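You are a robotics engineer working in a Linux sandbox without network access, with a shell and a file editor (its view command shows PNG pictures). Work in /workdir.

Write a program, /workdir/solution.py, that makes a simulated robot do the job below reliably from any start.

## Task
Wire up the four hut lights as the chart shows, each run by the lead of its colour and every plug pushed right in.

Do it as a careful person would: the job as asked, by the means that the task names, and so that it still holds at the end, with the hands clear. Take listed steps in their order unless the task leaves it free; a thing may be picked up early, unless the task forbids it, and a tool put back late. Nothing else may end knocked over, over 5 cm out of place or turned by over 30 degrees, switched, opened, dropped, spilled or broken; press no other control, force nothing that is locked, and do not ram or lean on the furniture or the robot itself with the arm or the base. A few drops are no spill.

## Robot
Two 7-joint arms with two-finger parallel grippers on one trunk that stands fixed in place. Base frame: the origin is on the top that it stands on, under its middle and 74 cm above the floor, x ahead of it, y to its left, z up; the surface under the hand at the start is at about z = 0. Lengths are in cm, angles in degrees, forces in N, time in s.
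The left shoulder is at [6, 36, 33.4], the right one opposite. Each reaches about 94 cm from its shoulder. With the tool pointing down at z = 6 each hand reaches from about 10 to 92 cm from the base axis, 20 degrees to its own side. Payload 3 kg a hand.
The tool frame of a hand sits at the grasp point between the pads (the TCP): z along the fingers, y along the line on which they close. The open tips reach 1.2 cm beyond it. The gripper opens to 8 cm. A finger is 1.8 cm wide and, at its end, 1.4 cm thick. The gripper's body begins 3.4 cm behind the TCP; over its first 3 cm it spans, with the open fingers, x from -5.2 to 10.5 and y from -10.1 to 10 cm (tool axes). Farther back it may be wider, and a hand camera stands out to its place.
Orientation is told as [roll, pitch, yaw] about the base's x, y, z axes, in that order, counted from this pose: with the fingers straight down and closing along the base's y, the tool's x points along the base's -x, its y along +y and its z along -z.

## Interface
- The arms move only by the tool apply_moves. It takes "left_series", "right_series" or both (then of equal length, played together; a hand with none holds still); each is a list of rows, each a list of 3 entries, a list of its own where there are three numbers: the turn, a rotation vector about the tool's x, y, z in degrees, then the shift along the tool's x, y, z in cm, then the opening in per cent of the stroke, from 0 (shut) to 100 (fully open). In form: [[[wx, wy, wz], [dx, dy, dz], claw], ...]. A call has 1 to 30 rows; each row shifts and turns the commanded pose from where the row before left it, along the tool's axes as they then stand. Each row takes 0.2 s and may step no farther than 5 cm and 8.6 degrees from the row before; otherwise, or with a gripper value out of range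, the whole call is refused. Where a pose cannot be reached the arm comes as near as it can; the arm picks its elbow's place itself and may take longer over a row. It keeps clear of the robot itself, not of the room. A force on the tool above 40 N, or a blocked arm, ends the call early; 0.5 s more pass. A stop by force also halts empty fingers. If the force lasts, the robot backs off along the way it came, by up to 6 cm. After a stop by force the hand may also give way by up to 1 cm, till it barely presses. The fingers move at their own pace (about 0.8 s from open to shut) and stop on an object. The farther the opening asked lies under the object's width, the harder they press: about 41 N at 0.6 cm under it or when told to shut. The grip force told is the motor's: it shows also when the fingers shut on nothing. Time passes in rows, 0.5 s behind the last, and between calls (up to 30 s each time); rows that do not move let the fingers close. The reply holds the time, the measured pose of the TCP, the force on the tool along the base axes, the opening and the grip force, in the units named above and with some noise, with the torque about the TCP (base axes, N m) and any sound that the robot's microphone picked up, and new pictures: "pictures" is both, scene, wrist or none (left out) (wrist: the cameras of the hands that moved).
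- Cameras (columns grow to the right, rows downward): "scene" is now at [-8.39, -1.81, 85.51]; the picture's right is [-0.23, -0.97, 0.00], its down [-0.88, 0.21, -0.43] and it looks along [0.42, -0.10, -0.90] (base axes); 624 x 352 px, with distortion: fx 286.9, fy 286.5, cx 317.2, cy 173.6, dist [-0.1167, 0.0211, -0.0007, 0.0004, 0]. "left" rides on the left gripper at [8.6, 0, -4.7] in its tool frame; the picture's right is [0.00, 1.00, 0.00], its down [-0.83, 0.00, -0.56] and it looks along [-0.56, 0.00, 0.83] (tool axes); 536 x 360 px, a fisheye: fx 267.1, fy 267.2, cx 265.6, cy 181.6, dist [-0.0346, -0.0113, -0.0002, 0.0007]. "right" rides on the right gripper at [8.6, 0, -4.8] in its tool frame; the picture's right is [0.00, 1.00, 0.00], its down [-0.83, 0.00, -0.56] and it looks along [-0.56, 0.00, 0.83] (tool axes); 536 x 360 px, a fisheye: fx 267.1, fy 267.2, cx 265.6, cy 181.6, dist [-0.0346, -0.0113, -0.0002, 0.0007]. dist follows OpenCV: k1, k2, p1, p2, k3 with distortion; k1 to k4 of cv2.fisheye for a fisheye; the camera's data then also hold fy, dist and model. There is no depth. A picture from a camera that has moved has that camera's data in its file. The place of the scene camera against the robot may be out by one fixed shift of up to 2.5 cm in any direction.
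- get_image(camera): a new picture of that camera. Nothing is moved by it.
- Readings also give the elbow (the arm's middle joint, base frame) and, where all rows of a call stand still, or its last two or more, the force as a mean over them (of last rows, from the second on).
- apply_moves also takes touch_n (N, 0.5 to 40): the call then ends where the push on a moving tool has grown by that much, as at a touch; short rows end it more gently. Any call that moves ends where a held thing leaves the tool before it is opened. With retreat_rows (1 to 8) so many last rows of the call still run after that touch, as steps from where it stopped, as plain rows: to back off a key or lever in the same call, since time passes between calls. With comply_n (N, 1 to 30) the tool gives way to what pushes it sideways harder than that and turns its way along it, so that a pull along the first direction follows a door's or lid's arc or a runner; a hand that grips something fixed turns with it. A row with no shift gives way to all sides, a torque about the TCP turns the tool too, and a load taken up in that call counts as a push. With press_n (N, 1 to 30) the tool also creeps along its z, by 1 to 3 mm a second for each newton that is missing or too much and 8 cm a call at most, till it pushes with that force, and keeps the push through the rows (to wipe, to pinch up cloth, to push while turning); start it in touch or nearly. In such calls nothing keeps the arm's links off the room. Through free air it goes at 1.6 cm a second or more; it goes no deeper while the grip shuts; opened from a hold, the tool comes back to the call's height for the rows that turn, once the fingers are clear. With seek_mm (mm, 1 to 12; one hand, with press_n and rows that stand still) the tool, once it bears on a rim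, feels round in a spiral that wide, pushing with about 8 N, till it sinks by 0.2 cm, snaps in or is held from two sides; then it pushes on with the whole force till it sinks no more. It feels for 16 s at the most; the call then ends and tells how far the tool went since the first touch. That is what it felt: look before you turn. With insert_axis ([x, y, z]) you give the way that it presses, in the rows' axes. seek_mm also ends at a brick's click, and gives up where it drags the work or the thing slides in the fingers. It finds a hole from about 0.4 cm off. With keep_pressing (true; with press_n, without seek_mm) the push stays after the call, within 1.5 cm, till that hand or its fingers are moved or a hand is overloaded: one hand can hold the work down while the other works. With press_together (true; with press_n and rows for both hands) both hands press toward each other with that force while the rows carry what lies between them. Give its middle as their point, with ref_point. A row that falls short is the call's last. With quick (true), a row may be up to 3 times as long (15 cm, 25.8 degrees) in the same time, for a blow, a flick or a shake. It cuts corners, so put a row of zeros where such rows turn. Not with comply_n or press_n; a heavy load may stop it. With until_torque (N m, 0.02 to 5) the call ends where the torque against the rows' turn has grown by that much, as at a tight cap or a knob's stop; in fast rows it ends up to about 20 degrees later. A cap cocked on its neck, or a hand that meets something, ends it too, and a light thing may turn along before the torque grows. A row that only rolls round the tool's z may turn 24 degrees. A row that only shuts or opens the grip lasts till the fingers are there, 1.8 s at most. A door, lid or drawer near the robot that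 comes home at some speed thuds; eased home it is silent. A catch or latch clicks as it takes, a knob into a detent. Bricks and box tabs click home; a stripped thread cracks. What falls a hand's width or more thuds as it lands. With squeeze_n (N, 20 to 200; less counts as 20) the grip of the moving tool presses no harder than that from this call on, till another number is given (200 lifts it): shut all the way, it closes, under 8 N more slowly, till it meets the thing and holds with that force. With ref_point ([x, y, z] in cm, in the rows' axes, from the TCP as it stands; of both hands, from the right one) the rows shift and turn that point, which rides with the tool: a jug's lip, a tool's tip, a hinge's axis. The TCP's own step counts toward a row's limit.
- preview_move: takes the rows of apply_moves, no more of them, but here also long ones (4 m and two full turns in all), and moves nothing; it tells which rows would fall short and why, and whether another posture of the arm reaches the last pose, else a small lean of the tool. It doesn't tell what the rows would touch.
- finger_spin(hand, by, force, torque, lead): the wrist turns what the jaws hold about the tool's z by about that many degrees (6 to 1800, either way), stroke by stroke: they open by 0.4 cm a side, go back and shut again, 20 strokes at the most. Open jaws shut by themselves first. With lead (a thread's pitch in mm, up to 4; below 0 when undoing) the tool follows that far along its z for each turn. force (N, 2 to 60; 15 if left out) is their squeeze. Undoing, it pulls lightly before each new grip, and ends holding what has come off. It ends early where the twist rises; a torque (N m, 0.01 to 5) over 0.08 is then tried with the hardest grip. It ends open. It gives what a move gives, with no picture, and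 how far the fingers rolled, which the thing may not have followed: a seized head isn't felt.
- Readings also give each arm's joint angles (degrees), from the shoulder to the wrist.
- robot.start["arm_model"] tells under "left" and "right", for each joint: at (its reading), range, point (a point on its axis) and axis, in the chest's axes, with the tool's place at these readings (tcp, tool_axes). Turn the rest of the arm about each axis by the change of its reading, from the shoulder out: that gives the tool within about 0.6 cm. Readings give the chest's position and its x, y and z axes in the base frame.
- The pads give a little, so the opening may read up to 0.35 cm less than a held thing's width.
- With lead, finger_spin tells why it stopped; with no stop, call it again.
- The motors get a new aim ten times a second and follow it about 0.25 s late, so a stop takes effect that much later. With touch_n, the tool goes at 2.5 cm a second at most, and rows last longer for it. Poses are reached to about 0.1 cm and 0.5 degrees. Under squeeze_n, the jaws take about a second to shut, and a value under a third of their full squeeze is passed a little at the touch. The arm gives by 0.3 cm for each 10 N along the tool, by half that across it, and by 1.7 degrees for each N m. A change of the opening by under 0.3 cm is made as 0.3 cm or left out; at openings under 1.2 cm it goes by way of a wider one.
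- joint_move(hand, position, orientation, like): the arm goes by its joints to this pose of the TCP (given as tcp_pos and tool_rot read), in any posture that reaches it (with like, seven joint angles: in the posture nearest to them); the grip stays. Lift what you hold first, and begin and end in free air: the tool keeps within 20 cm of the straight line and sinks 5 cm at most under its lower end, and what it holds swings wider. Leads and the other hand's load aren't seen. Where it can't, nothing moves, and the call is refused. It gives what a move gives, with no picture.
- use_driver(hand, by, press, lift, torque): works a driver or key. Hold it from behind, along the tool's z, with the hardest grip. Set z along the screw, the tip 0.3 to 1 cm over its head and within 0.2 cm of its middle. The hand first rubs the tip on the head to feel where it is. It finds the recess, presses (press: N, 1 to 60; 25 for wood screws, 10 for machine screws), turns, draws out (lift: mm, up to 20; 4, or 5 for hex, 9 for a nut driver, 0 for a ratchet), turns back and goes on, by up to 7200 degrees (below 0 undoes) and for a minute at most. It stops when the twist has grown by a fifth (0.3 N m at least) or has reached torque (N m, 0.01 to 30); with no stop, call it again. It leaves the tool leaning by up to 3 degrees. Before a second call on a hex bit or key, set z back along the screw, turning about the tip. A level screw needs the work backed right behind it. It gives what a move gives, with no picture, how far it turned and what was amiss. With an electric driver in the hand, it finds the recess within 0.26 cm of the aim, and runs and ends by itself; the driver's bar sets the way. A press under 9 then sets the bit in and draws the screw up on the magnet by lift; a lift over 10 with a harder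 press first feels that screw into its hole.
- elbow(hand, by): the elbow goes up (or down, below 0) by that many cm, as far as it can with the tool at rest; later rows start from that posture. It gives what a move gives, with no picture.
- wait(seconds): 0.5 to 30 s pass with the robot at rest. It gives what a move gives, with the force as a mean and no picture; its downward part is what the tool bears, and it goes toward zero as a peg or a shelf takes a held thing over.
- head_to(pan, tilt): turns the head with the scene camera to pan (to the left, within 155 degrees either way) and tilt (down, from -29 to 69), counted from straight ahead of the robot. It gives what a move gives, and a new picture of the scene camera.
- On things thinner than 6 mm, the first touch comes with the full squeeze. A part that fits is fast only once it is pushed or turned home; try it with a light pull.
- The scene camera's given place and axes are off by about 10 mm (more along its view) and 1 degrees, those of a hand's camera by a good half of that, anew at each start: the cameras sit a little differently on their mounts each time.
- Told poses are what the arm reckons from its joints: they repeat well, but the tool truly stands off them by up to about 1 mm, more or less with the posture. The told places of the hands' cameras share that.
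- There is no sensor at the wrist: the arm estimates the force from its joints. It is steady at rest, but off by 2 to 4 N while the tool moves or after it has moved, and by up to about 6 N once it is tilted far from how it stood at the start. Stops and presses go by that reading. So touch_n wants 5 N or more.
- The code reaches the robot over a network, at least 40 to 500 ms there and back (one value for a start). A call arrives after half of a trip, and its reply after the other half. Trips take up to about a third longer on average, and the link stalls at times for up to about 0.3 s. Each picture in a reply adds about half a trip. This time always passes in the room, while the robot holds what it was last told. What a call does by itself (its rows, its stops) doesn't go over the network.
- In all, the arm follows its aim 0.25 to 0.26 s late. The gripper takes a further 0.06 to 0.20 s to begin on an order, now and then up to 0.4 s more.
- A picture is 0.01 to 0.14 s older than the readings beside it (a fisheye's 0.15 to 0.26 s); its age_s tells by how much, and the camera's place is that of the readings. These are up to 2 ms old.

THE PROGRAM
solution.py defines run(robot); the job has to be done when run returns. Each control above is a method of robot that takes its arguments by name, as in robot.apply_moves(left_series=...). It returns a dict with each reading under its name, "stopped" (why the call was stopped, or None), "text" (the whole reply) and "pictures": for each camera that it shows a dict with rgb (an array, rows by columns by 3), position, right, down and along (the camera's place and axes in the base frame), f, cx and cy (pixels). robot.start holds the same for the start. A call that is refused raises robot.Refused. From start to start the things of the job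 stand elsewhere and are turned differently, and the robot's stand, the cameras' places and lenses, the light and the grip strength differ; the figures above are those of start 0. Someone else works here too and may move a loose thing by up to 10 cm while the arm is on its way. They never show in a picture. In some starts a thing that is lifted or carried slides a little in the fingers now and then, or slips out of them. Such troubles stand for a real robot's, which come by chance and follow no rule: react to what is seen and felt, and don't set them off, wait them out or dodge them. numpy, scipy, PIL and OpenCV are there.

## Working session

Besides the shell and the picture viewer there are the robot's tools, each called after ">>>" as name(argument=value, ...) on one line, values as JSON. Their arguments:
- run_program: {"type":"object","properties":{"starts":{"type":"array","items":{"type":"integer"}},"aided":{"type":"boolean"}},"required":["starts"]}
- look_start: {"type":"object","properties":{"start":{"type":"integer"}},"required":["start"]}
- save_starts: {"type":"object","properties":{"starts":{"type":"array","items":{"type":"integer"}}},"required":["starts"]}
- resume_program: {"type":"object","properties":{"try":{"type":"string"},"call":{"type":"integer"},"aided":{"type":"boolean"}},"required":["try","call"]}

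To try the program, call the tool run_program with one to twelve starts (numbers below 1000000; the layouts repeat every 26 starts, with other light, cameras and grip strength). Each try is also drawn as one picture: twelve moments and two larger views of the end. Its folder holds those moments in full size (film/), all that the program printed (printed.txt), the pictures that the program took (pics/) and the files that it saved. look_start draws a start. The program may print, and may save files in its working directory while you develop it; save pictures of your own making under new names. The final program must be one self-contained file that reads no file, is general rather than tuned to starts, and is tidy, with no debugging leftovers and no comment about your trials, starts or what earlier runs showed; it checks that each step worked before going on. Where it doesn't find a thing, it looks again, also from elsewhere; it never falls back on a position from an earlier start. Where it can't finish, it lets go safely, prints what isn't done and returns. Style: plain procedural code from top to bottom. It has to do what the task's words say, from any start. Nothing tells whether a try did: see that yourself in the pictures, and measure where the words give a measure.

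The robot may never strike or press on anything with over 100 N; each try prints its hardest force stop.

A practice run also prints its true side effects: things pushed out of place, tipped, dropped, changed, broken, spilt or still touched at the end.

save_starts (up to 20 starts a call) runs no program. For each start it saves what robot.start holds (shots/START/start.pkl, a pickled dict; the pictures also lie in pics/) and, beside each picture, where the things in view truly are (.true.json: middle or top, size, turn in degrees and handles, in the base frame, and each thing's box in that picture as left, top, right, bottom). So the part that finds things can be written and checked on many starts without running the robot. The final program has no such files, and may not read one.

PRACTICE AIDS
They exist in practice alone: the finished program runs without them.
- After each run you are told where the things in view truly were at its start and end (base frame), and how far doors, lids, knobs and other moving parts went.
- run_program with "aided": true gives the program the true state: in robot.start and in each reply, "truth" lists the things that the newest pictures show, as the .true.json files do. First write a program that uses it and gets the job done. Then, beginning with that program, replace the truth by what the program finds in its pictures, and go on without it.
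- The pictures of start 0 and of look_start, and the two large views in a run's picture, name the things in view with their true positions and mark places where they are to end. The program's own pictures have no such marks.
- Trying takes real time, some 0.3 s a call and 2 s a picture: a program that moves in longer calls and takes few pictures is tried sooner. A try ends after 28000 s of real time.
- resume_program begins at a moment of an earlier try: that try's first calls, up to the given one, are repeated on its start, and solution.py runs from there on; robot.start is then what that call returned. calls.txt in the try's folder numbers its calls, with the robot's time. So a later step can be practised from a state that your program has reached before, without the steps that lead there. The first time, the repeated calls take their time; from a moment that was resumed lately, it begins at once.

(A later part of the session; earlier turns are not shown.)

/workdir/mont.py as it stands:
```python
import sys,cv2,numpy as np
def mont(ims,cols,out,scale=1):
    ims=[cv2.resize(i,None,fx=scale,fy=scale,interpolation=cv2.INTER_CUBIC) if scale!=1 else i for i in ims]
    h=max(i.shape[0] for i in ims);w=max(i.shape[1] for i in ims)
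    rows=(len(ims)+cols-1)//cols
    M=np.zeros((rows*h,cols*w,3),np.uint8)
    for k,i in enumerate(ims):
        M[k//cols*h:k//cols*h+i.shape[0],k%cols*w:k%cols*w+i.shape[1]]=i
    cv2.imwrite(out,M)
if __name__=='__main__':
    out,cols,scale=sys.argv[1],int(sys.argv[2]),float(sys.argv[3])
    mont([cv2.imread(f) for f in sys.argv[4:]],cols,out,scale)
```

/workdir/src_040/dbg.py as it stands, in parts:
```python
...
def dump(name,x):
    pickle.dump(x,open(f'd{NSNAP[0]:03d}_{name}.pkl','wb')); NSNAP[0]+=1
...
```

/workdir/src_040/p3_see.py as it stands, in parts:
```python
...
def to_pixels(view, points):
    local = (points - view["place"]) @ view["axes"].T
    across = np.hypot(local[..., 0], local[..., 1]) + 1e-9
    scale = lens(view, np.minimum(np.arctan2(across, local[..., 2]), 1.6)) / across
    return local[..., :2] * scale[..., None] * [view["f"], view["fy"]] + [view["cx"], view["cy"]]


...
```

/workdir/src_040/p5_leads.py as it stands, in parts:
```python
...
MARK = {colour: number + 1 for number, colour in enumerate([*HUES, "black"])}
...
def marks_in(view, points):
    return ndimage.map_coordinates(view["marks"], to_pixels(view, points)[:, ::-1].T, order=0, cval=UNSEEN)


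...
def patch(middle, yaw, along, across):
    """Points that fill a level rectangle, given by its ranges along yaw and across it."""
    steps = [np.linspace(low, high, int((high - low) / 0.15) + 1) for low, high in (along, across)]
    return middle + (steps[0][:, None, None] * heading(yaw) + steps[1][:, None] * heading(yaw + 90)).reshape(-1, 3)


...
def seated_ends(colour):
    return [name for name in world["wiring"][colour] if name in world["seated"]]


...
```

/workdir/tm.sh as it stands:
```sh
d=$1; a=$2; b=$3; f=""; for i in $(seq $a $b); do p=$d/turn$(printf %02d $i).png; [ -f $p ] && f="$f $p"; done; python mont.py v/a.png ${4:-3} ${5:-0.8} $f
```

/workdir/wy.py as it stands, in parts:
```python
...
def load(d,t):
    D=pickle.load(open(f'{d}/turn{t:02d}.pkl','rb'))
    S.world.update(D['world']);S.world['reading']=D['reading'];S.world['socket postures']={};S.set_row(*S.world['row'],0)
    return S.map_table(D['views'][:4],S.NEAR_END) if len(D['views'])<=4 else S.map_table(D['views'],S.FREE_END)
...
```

View /workdir/v/b.png

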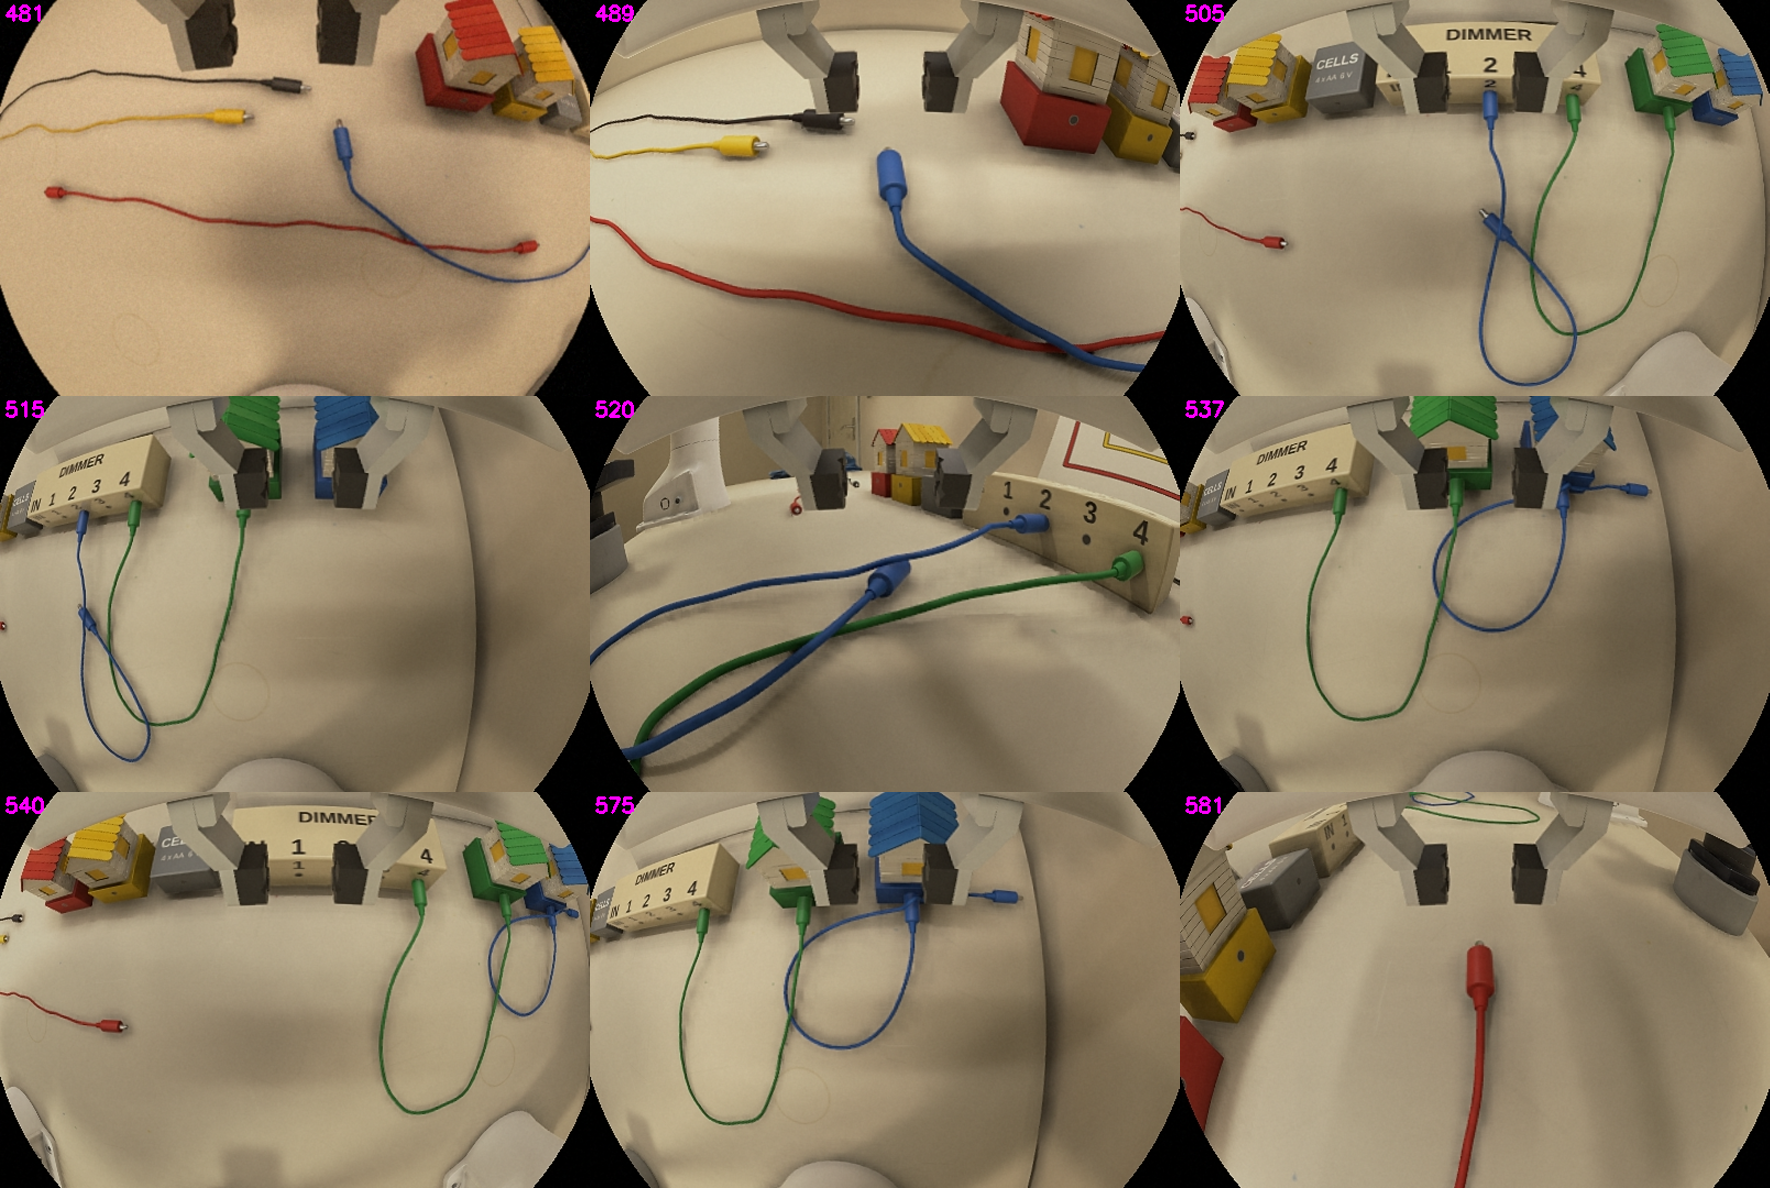

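```bash
cd /workdir && cat wy.py src/dbg.py src/dbg2.py mk.sh fin.sh lg.sh; ls -d runs/04* runs/03[5-9]* | tr '\n' ' '; ls runs/043_start70244 | head -40; nproc; df -h /workdir | tail -1
```

```text
import sys,pickle,time,itertools
import solution as S, numpy as np
S.dbg=lambda *a:None
def load(d,t):
    D=pickle.load(open(f'{d}/turn{t:02d}.pkl','rb'))
    S.world.update(D['world']);S.world['reading']=D['reading'];S.world['socket postures']={};S.set_row(*S.world['row'],0)
    return S.map_table(D['views'][:4],S.NEAR_END) if len(D['views'])<=4 else S.map_table(D['views'],S.FREE_END)
if __name__=='__main__':
  for d in ('runs/040_start61109','runs/040_start61102','runs/040_start61114','runs/039_start60001'):
    load(d,3); print(d,S.world['row'])
    for n in S.SOCKETS:
        print('  %-11s'%n,*['%s%d: %3d %.2f |'%(h[0],t,len(c),c.min(initial=9)) for h in S.HANDS for t in S.GRIP_BEHIND for c in [S.socket_postures(h,n,t)[1]]])


# ---- debugging helpers
import pickle, time, os
np.set_printoptions(precision=2, suppress=True, linewidth=200)
NSNAP=[0]
def dbg(*a): print('%.0f'%world['reading']['t'],*a,file=open('log.txt','a') if os.path.exists('../../runs') or 1 and os.getcwd()!='/workdir' else None)
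def dump(name,x):
    pickle.dump(x,open(f'd{NSNAP[0]:03d}_{name}.pkl','wb')); NSNAP[0]+=1
def snap(robot,cam,name=''):
    r=robot.get_image(camera=cam)
    return r
def st(h,tag=''):
    r=world['reading']
    print(tag,'t',r['t'],h,r[h+'_tcp_pos'],r[h+'_tool_rot'],'F',r[h+'_contact_force'],'gap',r[h+'_finger_gap'],[l[:110] for l in r['text'].split('\n') if not l.startswith(('t:','left_','right_','chest','head','left joints','right joints'))])
def slim(v): return {k:x for k,x in v.items()}
def say_way(turn,way,cpu):
    G=way["grip"];P=G["plug"]
    dbg("TURN",turn,P["colour"],P["middle"][:2].round(1),round(P["yaw"]),way["hand"],way["socket"] or "tow %s %s to %s"%(G["part"],G["point"][:2].round(1),way["spot"][:2].round(1)),"turn",round(wrap(G["yaw"]-P["yaw"])),"tilt",G["tilt"],"tips",G["tips"],"cost %.2f cpu %.1f"%(way["cost"],cpu))
def save_turn(turn,table,way):
    pickle.dump({'views':world['raw'],'world':{k:v for k,v in world.items() if k not in('reading','socket postures','raw')},'reading':{k:v for k,v in world['reading'].items() if k!='pictures'}},open(f'turn{turn:02d}.pkl','wb'))
    cv2.imwrite(f'turn{turn:02d}.png',draw_turn(turn,table,way))
def draw_turn(turn,table,way):
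    PAL=np.zeros((256,3),np.uint8);PAL[:]=(90,60,90);PAL[0]=(235,235,235);PAL[1]=(0,0,230);PAL[2]=(0,190,240);PAL[3]=(0,170,0);PAL[4]=(230,80,0);PAL[5]=(0,0,0)
    im=PAL[table['marks']][::-1,::-1].copy(); g=table['grid'][-1,-1]
    def px(p): return (int((g[1]-p[1])/CELL),int((g[0]-p[0])/CELL))
    for p in table['plugs']: cv2.arrowedLine(im,px(p['middle']),px(p['middle']+4*heading(p['yaw'])),(255,0,255),1,tipLength=.2)
    if way:
        G=way['grip']
        cv2.line(im,px(G['point']+3*heading(G['yaw']+90)),px(G['point']-3*heading(G['yaw']+90)),(255,255,0),2)
        cv2.line(im,px(G['point']),px(at_socket(way['socket']) if way['socket'] else way['spot']),(160,160,0),1)
    im=im[20:-50].copy()
    cv2.putText(im,str(turn),(4,22),0,.8,(0,255,255),2)
    return im
WIRING={'green': ('green hut', '4'), 'blue': ('blue hut', '2'), 'black': ('cells', 'IN'), 'yellow': ('yellow hut', '1'), 'red': ('red hut', '3')}
world['wiring']=WIRING

# ---- debug wrappers
def _wrap(name):
    def deco(g):
        f=globals()[name]; globals()[name]=lambda *a,**k: g(f,*a,**k)
    return deco
TURN=[0]
@_wrap('play')
def _(f,robot,hand,rows,**o):
    r=f(robot,hand,rows,**o)
    if r['stopped']: dbg('stop',hand,r['stopped'][:150])
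    if 'press_n' in o: dbg('seek' if 'seek_mm' in o else 'straighten',o['press_n'],tool_pose(hand)[0],finger_gap(hand),reading(hand,'contact_force'),'SNAP'*('heard: snap' in r['text']))
    elif len(rows)==1 and world['opening'][hand]==0: dbg('shut',finger_gap(hand),tool_pose(hand)[0])
    return r
@_wrap('survey')
def _(f,robot,turn,behind,alongs):
    TURN[0]=turn; V=f(robot,turn,behind,alongs); world['raw']=V if len(alongs)==4 else world['raw']+V
    if len(alongs)==2: dbg('WIDE',len(V))
    return V
@_wrap('choose_step')
def _(f,table):
    t0=time.process_time(); way=f(table); save_turn(TURN[0],table,way)
    if way: say_way(TURN[0],way,time.process_time()-t0)
    return way
@_wrap('refit')
def _(f,plug,view,b):
    dump('hover',(view,{k:v for k,v in plug.items() if k!='view'})); r=f(plug,view,b); dbg('hover fit',r); return r
@_wrap('press_again')
def _(f,robot,name):
    dbg('press again',name); f(robot,name); dbg('pressed',name,name in world['seated'])
@_wrap('press_all')
def _(f,robot):
    save_turn(TURN[0],map_table(world['raw'],NEAR_END),None); dbg('PRESS ALL'); f(robot)
@_wrap('stand_clear')
def _(f,robot):
    if 'raw' in world: save_turn(TURN[0],map_table(world['raw'],NEAR_END),None)
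    f(robot)
@_wrap('set_row')
def _(f,*a):
    if 'reading' in world and 't' in world['reading']: dbg('row',*a)
    return f(*a)
def _init(self,*a): dbg('SETBACK',*a); Exception.__init__(self,*a)
Setback.__init__=_init
@_wrap('follow')
def _(f,robot,hand,route):
    try: return f(robot,hand,route)
    except Setback:
        r=world['reading']
        dbg('JSTOP',hand,r['stopped'][:140],'tcp',r[hand+'_tcp_pos'],'rot',r[hand+'_tool_rot'],'F',r[hand+'_contact_force'],'M',r[hand+'_moment'],'gap',r[hand+'_finger_gap'],'q',r[hand+'_joint angles'],'room',clearances(hand,joints(hand),finger_gap(hand),joints(OTHER[hand]))[0],[l for l in r['text'].split('\n') if 'heard' in l or 'stops so far' in l])
        for c in ('scene',hand):
            cv2.imwrite('jstop_%d_%s.png'%(r['t'],c),robot.get_image(camera=c)['pictures'][c]['rgb'][...,::-1])
        raise
cat src/p[0-9]*.py src/dbg.py src/dbg2.py ${1:-ex.py} > solution.py
cat src/p[0-9]*.py > solution.py
f=$1/log.txt; [ -f $f ] || f=$1/printed.txt
grep -v "stop .* \(the force on the tool changed\|it sank and bears\)" $f | sed 's/array(//g; s/np.float64//g; s/  */ /g' | grep -E "${2:-TURN|SETBACK|came|passed its|stopped}" | cut -c1-${3:-150}
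runs/039_start60001 runs/039_start60014 runs/039_start60021 runs/039_start60035 runs/039_start60041 runs/039_start60047 runs/039_start60049 runs/039_start60050 runs/039_start60062 runs/039_start60063 runs/039_start60070 runs/039_start60080 runs/040_start61102 runs/040_start61105 runs/040_start61109 runs/040_start61111 runs/040_start61112 runs/040_start61114 runs/040_start61117 runs/040_start61118 runs/040_start61120 runs/040_start61122 runs/040_start61123 runs/040_start61124 runs/041_start70200 runs/041_start70201 runs/041_start70203 runs/041_start70204 runs/041_start70206 runs/041_start70207 runs/041_start70208 runs/041_start70209 runs/041_start70210 runs/041_start70213 runs/041_start70219 runs/041_start70225 runs/042_start61118 runs/043_start70228 runs/043_start70229 runs/043_start70231 runs/043_start70235 runs/043_start70237 runs/043_start70238 runs/043_start70240 runs/043_start70241 runs/043_start70242 runs/043_start70244 runs/043_start70247 runs/043_start70251 runs/044_start80002 runs/044_start80004 runs/044_start80007 runs/044_start80011 runs/044_start80016 runs/044_start80019 runs/044_start80020 runs/044_start80022 runs/044_start80024 runs/044_start80025 runs/044_start80026 runs/044_start80027 calls.txt
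d000_hover.pkl
d001_hover.pkl
d002_hover.pkl
d003_hover.pkl
d004_hover.pkl
d005_hover.pkl
d006_hover.pkl
d007_hover.pkl
d008_hover.pkl
d009_hover.pkl
d010_hover.pkl
d011_hover.pkl
d012_hover.pkl
d013_hover.pkl
d014_hover.pkl
d015_hover.pkl
d016_hover.pkl
d017_hover.pkl
d018_hover.pkl
d019_hover.pkl
d020_hover.pkl
film
film.png
log.txt
pics
printed.txt
solution.py
turn00.pkl
turn00.png
turn01.pkl
turn01.png
turn02.pkl
turn02.png
turn03.pkl
turn03.png
turn04.pkl
turn04.png
turn05.pkl
turn05.png
2
/dev/vda        252G   14G   68G  18% /
```

```bash
cd /workdir && cat > oc.py <<'E'
import sys,glob,pickle,re
import numpy as np,cv2
from wy import load,S
from multiprocessing import Pool
def one(f):
    d,t=f.rsplit('/',1);t=int(t[4:6])
    T=load(d,t);out=[]
    log=open(d+'/log.txt').read()
    m=re.search(r'TURN %d (.*)'%t,log)
    for p in T['plugs']:
        own=S.MARK[p['colour']];v=p['view']
        s=[(S.marks_in(v,S.patch(p['middle'],p['yaw'],(-2.0,2.2),a))==own).mean() for a in((1.15,2.0),(-2.0,-1.15))]
        s.append((S.marks_in(v,S.patch(p['middle'],p['yaw'],(2.5,3.3),(-1.1,1.1)))==own).mean())
        c=S.to_pixels(v,p['middle']).astype(int);r=int(5*v['f']/np.linalg.norm(v['place']-p['middle']))
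        im=cv2.copyMakeBorder(v['rgb'],r,r,r,r,0)[c[1]:c[1]+2*r,c[0]:c[0]+2*r]
        im=cv2.resize(im,(150,150))[::-1,::-1,::-1].copy() if im.size else np.zeros((150,150,3),np.uint8)
        out.append(dict(run=d,turn=t,colour=p['colour'],middle=p['middle'],s=s,im=im,fit=p['fit'],covered=p['covered'],step=m.group(1) if m else '',seated=S.seated_ends(p['colour'])))
    return out
if __name__=='__main__':
    F=sorted(glob.glob('runs/04[03]_*/turn*.pkl')+glob.glob('runs/039_*/turn*.pkl'))
    print(len(F))
    with Pool(2) as P: R=sum(P.map(one,F,8),[])
    pickle.dump(R,open('/tmp/oc.pkl','wb'))
E
export OMP_NUM_THREADS=1 OPENBLAS_NUM_THREADS=1; time timeout 570 python oc.py
```

```text
810
real	2m51.445s
user	5m13.172s
sys	0m21.514s
```

```bash
cd /workdir && cat > oc2.py <<'E'
import pickle,numpy as np,cv2,re
from mont import mont
R=pickle.load(open('/tmp/oc.pkl','rb'));print(len(R))
m=np.array([max(r['s'][:2]) for r in R])
print(np.histogram(m,[0,.001,.02,.04,.06,.1,.2,.3,1])[0])
Q=sorted([r for r in R if max(r['s'][:2])>.03],key=lambda r:-min(r['s'][:2])-.2*max(r['s'][:2]))
ims=[];seen=set()
for r in Q:
    key=(r['run'],r['colour'],tuple(np.round(r['middle'][:2]/2)))
    g=re.match(r'(\w+) \[\s*(\S+)\s+(\S+?)\s*\]',r['step'])
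    chosen=bool(g) and g.group(1)==r['colour'] and np.hypot(float(g.group(2))-r['middle'][0],float(g.group(3))-r['middle'][1])<1.5
    if key in seen and not chosen: continue
    seen.add(key)
    i=r['im'].copy();cv2.putText(i,'%d%s %.2f %.2f'%(len(ims),'*'*chosen,*r['s'][:2]),(2,12),0,.45,(255,0,255),1)
    if chosen: print(len(ims),r['run'][5:],r['turn'],np.round(r['s'],2),r['seated'],r['step'][:110])
    ims.append(i)
print(len(ims));mont(ims[:84],12,'v/b.png',1)
E
python oc2.py
```

```text
3507
[3408   36   12    9   21   20    0    1]Traceback (most recent call last):
  File "/workdir/oc2.py", line 14, in <module>
    i=r['im'].copy();cv2.putText(i,'%d%s %.2f %.2f'%(len(ims),'*'*chosen,*r['s'][:2]),(2,12),0,.45,(255,0,255),1)
                                                              ~~~^~~~~~~
TypeError: can't multiply sequence by non-int of type 'numpy.bool'
```

View /workdir/v/b.png

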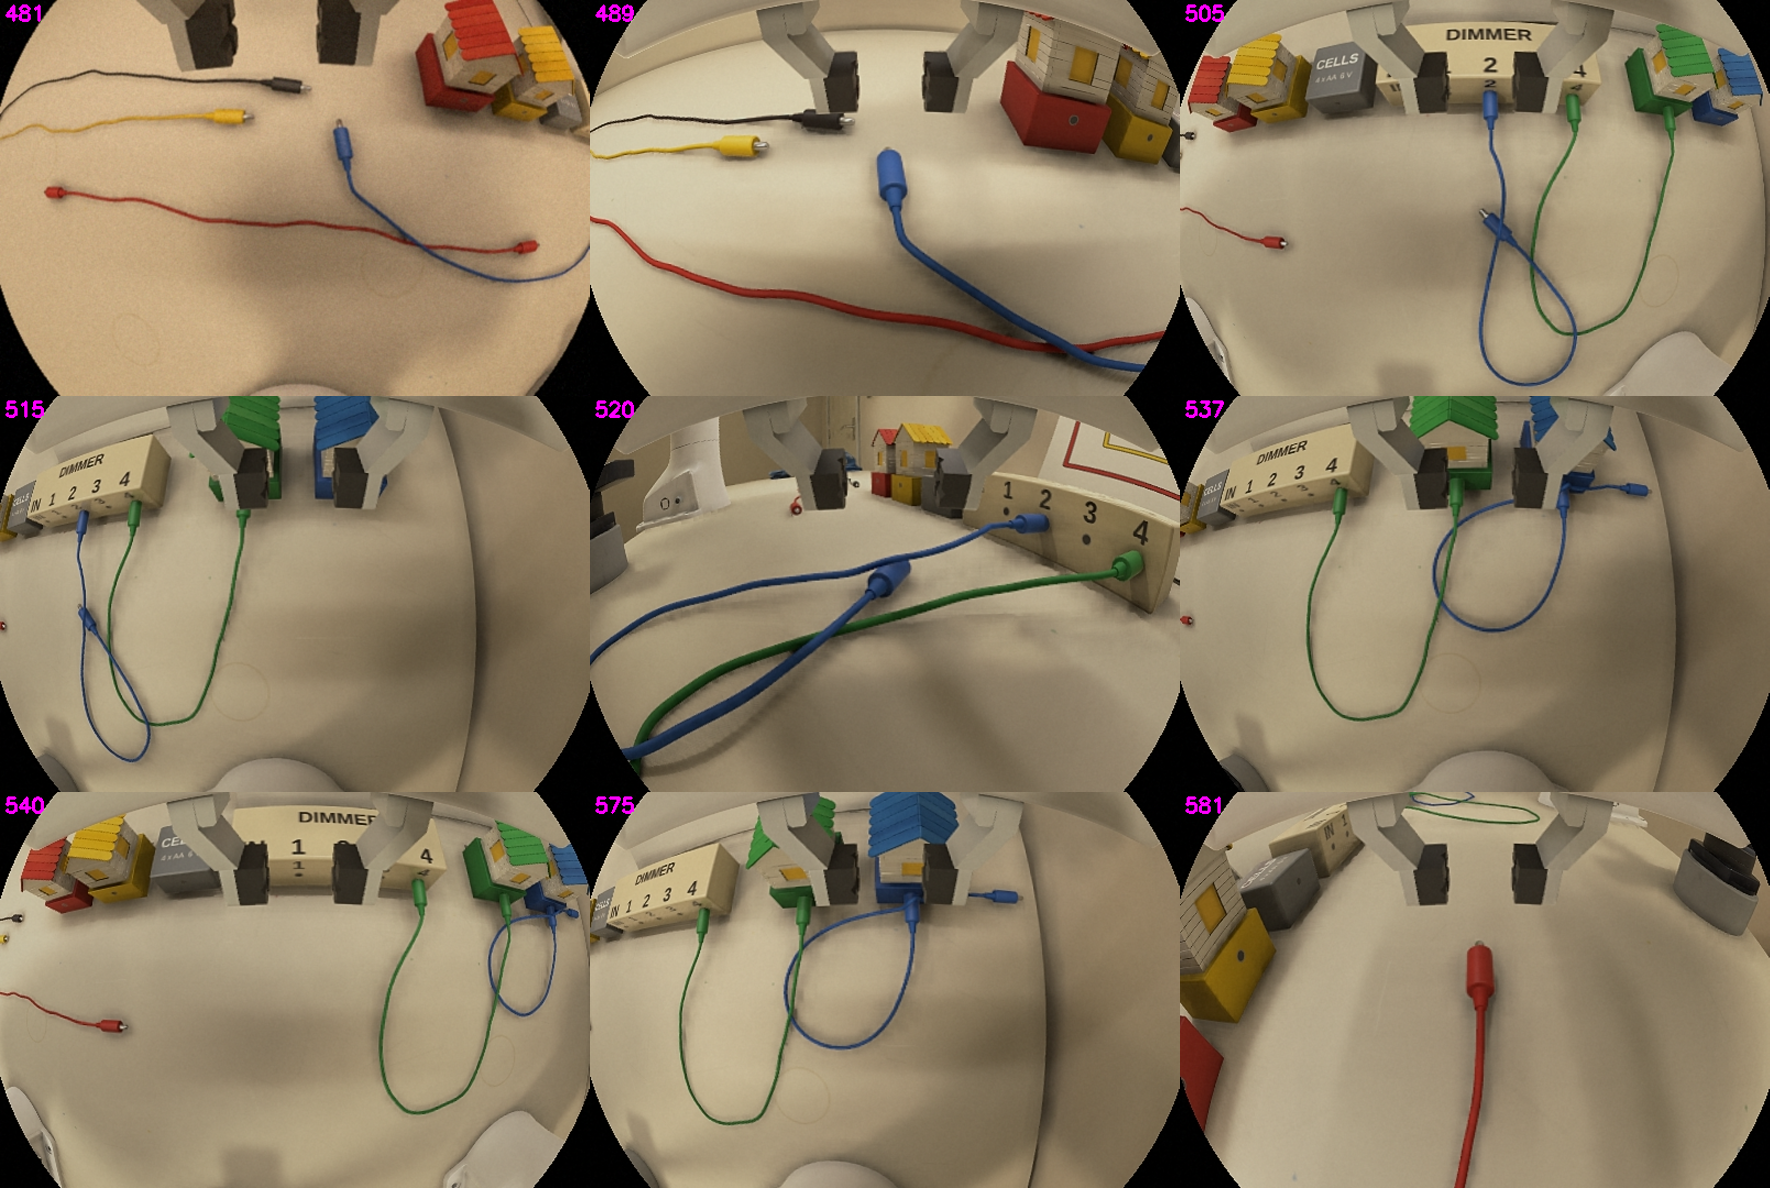

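```bash
cd /workdir && sed -i "s/'\*'\*chosen/'*'*int(chosen)/" oc2.py && python oc2.py
```

```text
3507
[3408   36   12    9   21   20    0    1]
0 040_start61109 18 [0.1  0.09 0.  ] ['2'] blue [22.5 -2.5] 31 left tow plug [22.5 -2.5] to [22.5  3.5] turn -180 tilt 8 tips 0.33 cost 5.93 cpu 1.2
3 040_start61109 33 [0.06 0.13 0.  ] ['2'] blue [24.6 -8.3] 42 left tow plug [24.6 -8.3] to [ 22.4 -17.5] turn -180 tilt 8 tips 0.33 cost 9.06 cpu 1.7
4 040_start61109 38 [0.07 0.07 0.  ] [] red [20.2  6.6] 12 left tow plug [20.2  6.6] to [18.5 -5.5] turn -180 tilt 8 tips 0.33 cost 2.82 cpu 0.5
5 043_start70235 25 [0.41 0.   0.  ] ['1'] yellow [25.7 -5.1] -12 left yellow hut turn -20 tilt 30 tips 0.12 cost 2.92 cpu 0.8
9 043_start70235 28 [0.17 0.   0.17] [] yellow [26.3 -4.9] 0 left tow cord [22.1 -3.1] to [ 14.6 -14.5] turn 114 tilt 8 tips -0.05 cost -2.92 cpu 0.5
11 043_start70247 8 [0.16 0.   0.  ] [] blue [24.9 -6.7] 81 right 2 turn 0 tilt 12 tips 0.12 cost 0.73 cpu 2.3
12 040_start61109 28 [0.14 0.   0.06] ['2'] blue [ 19.3 -11.9] 84 left tow plug [ 19.3 -11.9] to [22.5  3.5] turn 0 tilt 8 tips 0.33 cost 9.11 cpu 2.4
13 040_start61118 9 [0.14 0.   0.  ] ['blue hut'] blue [ 27.9 -20. ] -147 left 2 turn 0 tilt 12 tips 0.33 cost 1.20 cpu 1.1
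14 043_start70240 19 [0.14 0.   0.  ] ['blue hut'] blue [ 26.4 -36.4] 120 right 2 turn 0 tilt 12 tips 0.33 cost 3.81 cpu 2.5
19 043_start70244 16 [0.11 0.   0.  ] ['2'] blue [ 27.7 -18.8] 58 left tow cord [ 25.8 -29.1] to [29.5  4.6] turn 132 tilt 8 tips -0.05 cost 7.37 cpu 1.1
21 040_start61109 15 [0.  0.1 0. ] ['2'] blue [20.3 -0.7] 43 left tow plug [20.3 -0.7] to [20.5  6.5] turn -180 tilt 8 tips 0.33 cost 5.68 cpu 0.7
23 040_start61109 14 [0.1 0.  0.1] ['2'] blue [18.7 -5.8] 29 left tow plug [18.7 -5.8] to [20.5  0.5] turn -180 tilt 8 tips 0.33 cost 5.40 cpu 0.7
25 040_start61109 16 [0.   0.09 0.  ] ['2'] blue [17.  -0.9] 60 left tow plug [17.  -0.9] to [18.5 -8.5] turn -180 tilt 30 tips 0.33 cost 6.06 cpu 0.6
26 040_start61109 20 [0.   0.09 0.  ] ['2'] blue [17.4 -0.4] 50 right tow plug [17.4 -0.4] to [22.5  3.5] turn -180 tilt 8 tips 0.33 cost 8.00 cpu 0.5
27 040_start61109 27 [0.   0.09 0.  ] ['2'] blue [18.1 -0. ] 50 left tow cord [ 14.6 -13.7] to [ 24.4 -23.5] turn -161 tilt 8 tips -0.05 cost 10.15 cpu 2.
28 039_start60062 12 [0.   0.07 0.  ] ['IN'] black [28.7  9.5] 98 left cells turn -20 tilt 30 tips 0.12 cost 1.17 cpu 0.9
29 040_start61109 19 [0.   0.07 0.  ] ['2'] blue [20.4  0.1] 43 right tow plug [20.4  0.1] to [20.5  6.5] turn -180 tilt 8 tips 0.33 cost 7.53 cpu 0.6
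30 040_start61109 21 [0.   0.07 0.  ] ['2'] blue [20.5  0. ] 43 right tow plug [20.5  0. ] to [20.5  6.5] turn -180 tilt 8 tips 0.33 cost 8.89 cpu 0.8
31 040_start61124 22 [0.07 0.   0.  ] ['IN'] black [37.  38.9] 91 left cells turn 40 tilt 12 tips 0.33 cost 2.42 cpu 1.8
32 040_start61109 40 [0.   0.06 0.  ] [] red [16.8 -4.2] 23 left tow plug [16.8 -4.2] to [22.5 -8.5] turn -180 tilt 8 tips 0.33 cost 2.96 cpu 1.2
35 040_start61117 0 [0.05 0.   0.  ] [] yellow [32.2  9.4] 99 left tow plug [32.2  9.4] to [47.4 95.6] turn 140 tilt -12 tips 0.33 cost 2.95 cpu 5.8
36 039_start60080 13 [0.05 0.   0.  ] [] black [34.9 37. ] -104 left IN turn -40 tilt 12 tips 0.33 cost 2.44 cpu 1.6
40 040_start61123 10 [0.03 0.   0.  ] [] black [24.7 -1.5] -160 left IN turn 0 tilt 12 tips 0.12 cost 0.41 cpu 1.5
41
```

View /workdir/v/b.png

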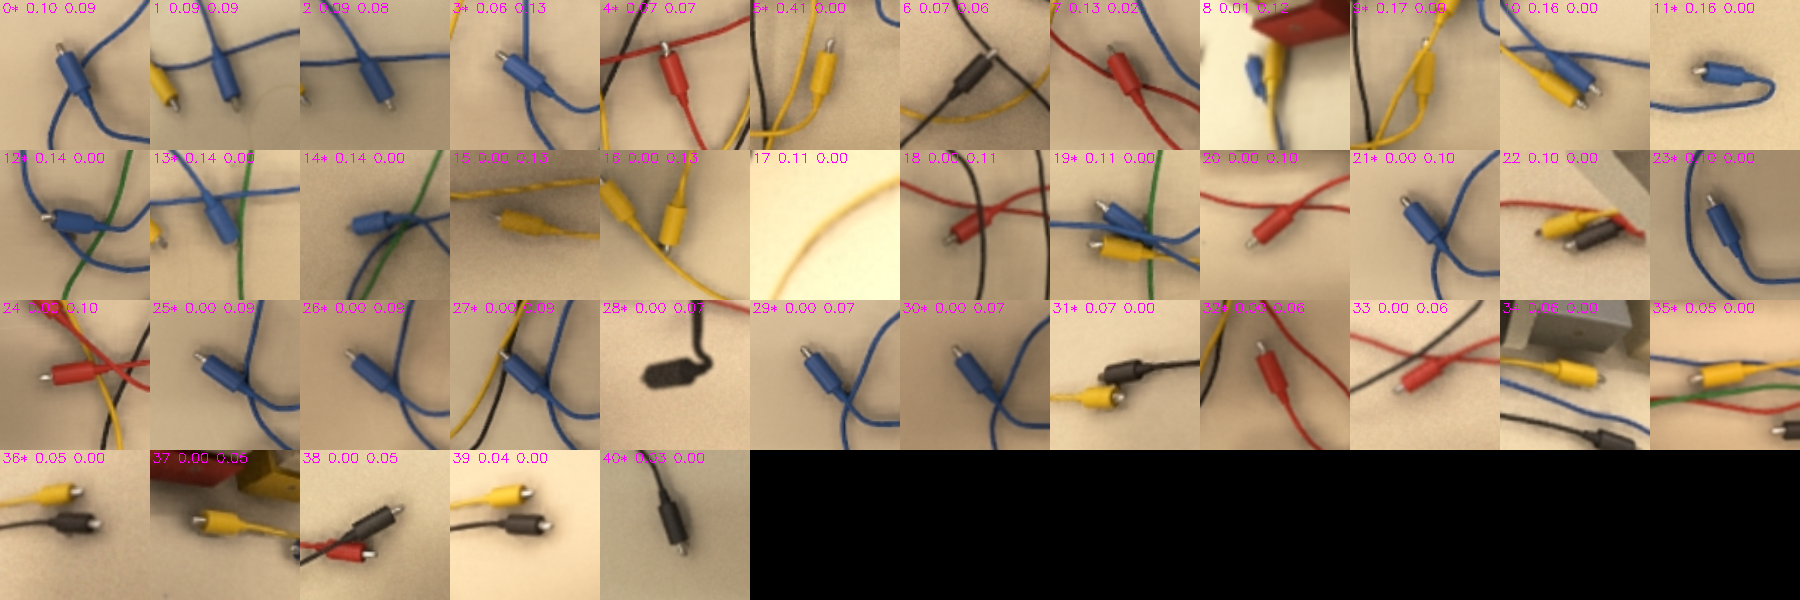

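```bash
cd /workdir && cat > od.py <<'E'
import glob,re,collections,sys
for d in sorted(sum([glob.glob(a) for a in sys.argv[1:]],[])):
    try: L=open(d+'/log.txt').read().split('\n')
    except: continue
    T=[re.match(r'\d+ TURN (\d+) (\w+) \[.*?\] \S+ (\w+) (.*?) turn',l) for l in L];T=[t for t in T if t]
    s=[]
    for c in('green','blue','black','yellow','red'):
        q=''.join((t.group(4)[4] if t.group(4).startswith('tow') else 'H' if 'hut' in t.group(4) or 'cells' in t.group(4) else 'D') for t in T if t.group(2)==c)
        s.append('%s %-12s'%(c[:3],q))
    print(d[5:],'L%02d'%(int(d.split('start')[1])%26),'%2d'%len(T),*s)
E
python od.py 'runs/03[6-9]_*' 'runs/04[03]_*'
```

```text
039_start60001 L19 16 gre pHD          blu pHD          bla pDH          yel pDH          red ppDH        
039_start60014 L06 16 gre ppHD         blu pHD          bla pDH          yel pDH          red pDH         
039_start60021 L13 19 gre pDpH         blu cpppHD       bla pDH          yel cDH          red pDH         
039_start60035 L01 18 gre cHD          blu ppppHD       bla pDH          yel pDH          red pDH         
039_start60041 L07 18 gre cHD          blu pppHD        bla cDHH         yel pDH          red pDH         
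039_start60047 L13 21 gre ppHD         blu cpppppHD     bla pDH          yel cDH          red pDH         
039_start60049 L15 18 gre ppHD         blu cppHD        bla cDH          yel pDH          red pDH         
039_start60050 L16 16 gre HD           blu pppHD        bla pDH          yel pDH          red pDH         
039_start60062 L02 20 gre pHD          blu pHD          bla pDHcHH       yel pDH          red cpDDH       
039_start60063 L03 15 gre HD           blu ppHD         bla pDH          yel pDH          red pDH         
039_start60070 L10 16 gre pHD          blu pHD          bla pDcH         yel pDH          red pDH         
039_start60080 L20 29 gre ppHD         blu cpppHD       bla pDppDHH      yel cppppHD      red cpcDH       
040_start61102 L02 15 gre pHD          blu pHD          bla pDH          yel pDH          red pDH         
040_start61105 L05 23 gre cHD          blu ppppHD       bla pDHcppH      yel cDH          red ppDH        
040_start61109 L09 41 gre cHD          blu ppppcDppppppppppcpppppH bla pDH          yel pDpH         red ccppppHD    
040_start61111 L11 19 gre ppHD         blu ppHD         bla pDH          yel pccDH        red pDH         
040_start61112 L12 18 gre cHD          blu cpppHD       bla cDH          yel pDH          red pDH         
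040_start61114 L14 25 gre ppHccHD      blu pppppHD      bla ppDH         yel pDH          red pcDH        
040_start61117 L17 25 gre ppHcD        blu pcpHD        bla pDDH         yel pDH          red pcpppDcH    
040_start61118 L18 20 gre cHD          blu ppHD         bla pDHHpH       yel ppDH         red pDH         
040_start61120 L20 21 gre ppHDDcD      blu cppHD        bla pDH          yel pDH          red cDH         
040_start61122 L22 18 gre pHD          blu pHD          bla pDH          yel ppDH         red pppDH       
040_start61123 L23 16 gre cHD          blu pHD          bla ppDH         yel pDH          red pDH         
040_start61124 L24 26 gre pHDDDpD      blu pppppHD      bla cDH          yel pDH          red ppcpDH      
043_start70228 L02 18 gre ppHD         blu pHD          bla pDH          yel pDcH         red ppDH        
043_start70229 L03 24 gre HD           blu cccppppHD    bla pDcH         yel pDHpH        red ppDH        
043_start70231 L05 16 gre cHD          blu pDH          bla ppDH         yel cDH          red pDH         
043_start70235 L09 34 gre cHD          blu pppcpDcppppH bla pDH          yel pDpHHHccpHD  red ccpDH       
043_start70237 L11 16 gre ppHD         blu cHD          bla pDH          yel pDH          red pDH         
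043_start70238 L12 15 gre cHD          blu pHD          bla pDH          yel pDH          red pDH         
043_start70240 L14 32 gre ppHD         blu ppppppHDDcccD bla ppDHH        yel pDH          red pcppHcD     
043_start70241 L15 19 gre ppHD         blu pHDD         bla cpDHH        yel pDH          red pDH         
043_start70242 L16 20 gre pHD          blu ppppHD       bla pDH          yel cpDH         red pDHH        
043_start70244 L18 29 gre pHD          blu cppcDcccpH   bla cDH          yel pppppDpHHH   red pDH         
043_start70247 L21 17 gre pHD          blu ppDH         bla ppDH         yel pDH          red pDH         
043_start70251 L25 21 gre pcHD         blu ppppHD       bla ppDH         yel pcDH         red pDH         
```

```bash
cd /workdir && sh lg.sh runs/043_start70235 "TURN|SETBACK|press again|pressed|JSTOP" 140 | head -60; sh tm.sh runs/043_start70235 8 19 3 0.6
```

```text
97 TURN 0 yellow [30.1 6.6] 89 left tow plug [30.1 6.6] to [ 42.1 100.6] turn -180 tilt -12 tips 0.33 cost 2.29 cpu 1.6
148 TURN 1 black [23.2 14.3] 90 left tow plug [23.2 14.3] to [35.1 94.6] turn -180 tilt -12 tips 0.33 cost 2.93 cpu 5.2
206 TURN 2 blue [34.2 45.6] 86 left tow plug [34.2 45.6] to [17.2 88.5] turn -20 tilt -12 tips 0.33 cost 3.44 cpu 13.5
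267 TURN 3 red [19.3 32.8] 92 left tow cord [19.5 22.2] to [28.1 95.8] turn 7 tilt 8 tips -0.05 cost 4.90 cpu 3.5
321 TURN 4 green [17.6 8.9] 91 left tow cord [18.4 -6.5] to [24.4 21.6] turn 29 tilt 30 tips -0.05 cost 2.01 cpu 12.8
389 TURN 5 green [ 20.9 -16. ] -92 left green hut turn 0 tilt 30 tips 0.12 cost 0.87 cpu 1.2
439 TURN 6 green [13.2 16.7] 103 right 4 turn 0 tilt 12 tips 0.12 cost 1.52 cpu 1.1
489 SETBACK the right arm found no way
501 TURN 7 blue [27.1 36.7] -77 left tow plug [27.1 36.7] to [18.5 12.5] turn -40 tilt 30 tips 0.33 cost 4.53 cpu 5.5
564 TURN 8 blue [17.9 11.8] -138 right tow plug [17.9 11.8] to [22.5 -5.4] turn 0 tilt 8 tips 0.33 cost 0.71 cpu 0.6
614 TURN 9 blue [22.5 -5.6] -132 left tow cord [28.3 6.7] to [ 20.6 -20.4] turn -142 tilt 8 tips -0.05 cost 3.33 cpu 1.4
682 TURN 10 blue [26.4 18.4] 79 left tow plug [26.4 18.4] to [20.4 15.6] turn -20 tilt 30 tips 0.33 cost 2.81 cpu 0.6
736 TURN 11 red [28.9 69.1] 0 left tow cord [27.3 59.5] to [ 20.6 -14.4] turn -103 tilt 8 tips -0.05 cost 3.45 cpu 6.1
793 TURN 12 red [27.5 11. ] 49 left tow plug [27.5 11. ] to [ 28.1 106.6] turn -180 tilt -12 tips 0.33 cost 3.32 cpu 1.3
849 TURN 13 blue [ 20.8 -17.3] 21 left 2 turn -20 tilt 12 tips 0.33 cost 2.48 cpu 0.5
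896 TURN 14 blue [23. 28.2] 49 left tow cord [16.4 -1. ] to [ 22.6 -14.4] turn 78 tilt 8 tips -0.05 cost 5.73 cpu 2.1
944 TURN 15 blue [19. 16.8] 78 right tow plug [19. 16.8] to [22.5 9.6] turn 0 tilt 8 tips 0.33 cost 4.74 cpu 2.5
985 SETBACK the right arm found no way
996 TURN 16 blue [22.3 9.6] 38 left tow plug [22.3 9.6] to [22.5 3.6] turn -180 tilt 8 tips 0.33 cost 5.07 cpu 1.6
1050 TURN 17 blue [22.5 4.1] 27 left tow plug [22.5 4.1] to [22.5 -2.4] turn -180 tilt 8 tips 0.33 cost 4.99 cpu 1.6
1097 TURN 18 blue [22.4 -2. ] 20 left tow plug [22.4 -2. ] to [22.5 -8.4] turn 0 tilt 8 tips 0.33 cost 5.89 cpu 0.9
1139 TURN 19 blue [22.4 -8.1] -6 left blue hut turn -40 tilt 30 tips 0.12 cost 3.38 cpu 0.7
1190 TURN 20 black [30.5 41.5] -96 left IN turn 20 tilt 12 tips 0.12 cost 2.38 cpu 2.0
1246 TURN 21 black [28.8 46.2] 78 left cells turn 0 tilt 30 tips 0.12 cost 2.00 cpu 1.3
1304 TURN 22 yellow [36.1 47.6] -93 left 1 turn 0 tilt 12 tips 0.12 cost 1.42 cpu 2.1
1378 TURN 23 yellow [25. 42.] 79 left tow plug [25. 42.] to [22.5 -5.4] turn 160 tilt 30 tips 0.33 cost 4.48 cpu 6.2
1442 TURN 24 yellow [24. -5.5] 1 left yellow hut turn -40 tilt 30 tips 0.12 cost 1.75 cpu 0.8
1541 SETBACK it did not go in
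1570 TURN 25 yellow [25.7 -5.1] -12 left yellow hut turn -20 tilt 30 tips 0.12 cost 2.92 cpu 0.8
1664 SETBACK it did not go in
1693 TURN 26 yellow [28.5 -4.5] -7 right yellow hut turn 20 tilt 30 tips 0.12 cost 1.97 cpu 1.3
1791 SETBACK it did not go in
1821 press again 1
1835 pressed 1 False
1844 SETBACK the right arm found no way
1863 TURN 28 yellow [26.3 -4.9] 0 left tow cord [22.1 -3.1] to [ 14.6 -14.5] turn 114 tilt 8 tips -0.05 cost -2.92 cpu 0.5
1911 TURN 29 yellow [30.3 -7. ] 9 right tow cord [22.8 -7.7] to [16.5 9.5] turn 162 tilt 8 tips -0.05 cost 0.16 cpu 1.5
1962 TURN 30 yellow [24.9 7.3] 56 right tow plug [24.9 7.3] to [22.4 15.6] turn 0 tilt 8 tips 0.33 cost 2.41 cpu 0.5
1991 SETBACK the right arm found no way
2012 TURN 31 yellow [22.8 15.2] 78 left yellow hut turn 0 tilt 30 tips 0.12 cost 3.05 cpu 0.9
2073 TURN 32 yellow [ 15.4 -15.2] -117 left 1 turn 20 tilt 12 tips 0.12 cost 0.79 cpu 0.9
2161 TURN 33 red [26.1 53.3] -107 left 3 turn -20 tilt 12 tips 0.12 cost 2.10 cpu 7.8
2229 TURN 34 red [21.3 30.8] 81 right red hut turn 40 tilt 30 tips 0.12 cost 4.61 cpu 1.3
2291 press again red hut
2319 pressed red hut True
2319 press again yellow hut
2332 pressed yellow hut True
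2332 press again cells
2346 pressed cells True
2346 press again IN
2366 pressed IN True
2366 press again 1
2377 pressed 1 True
2377 press again 2
2389 pressed 2 True
2389 press again 3
2400 pressed 3 True
2400 press again 4
2412 pressed 4 True
2412 press again green hut
```

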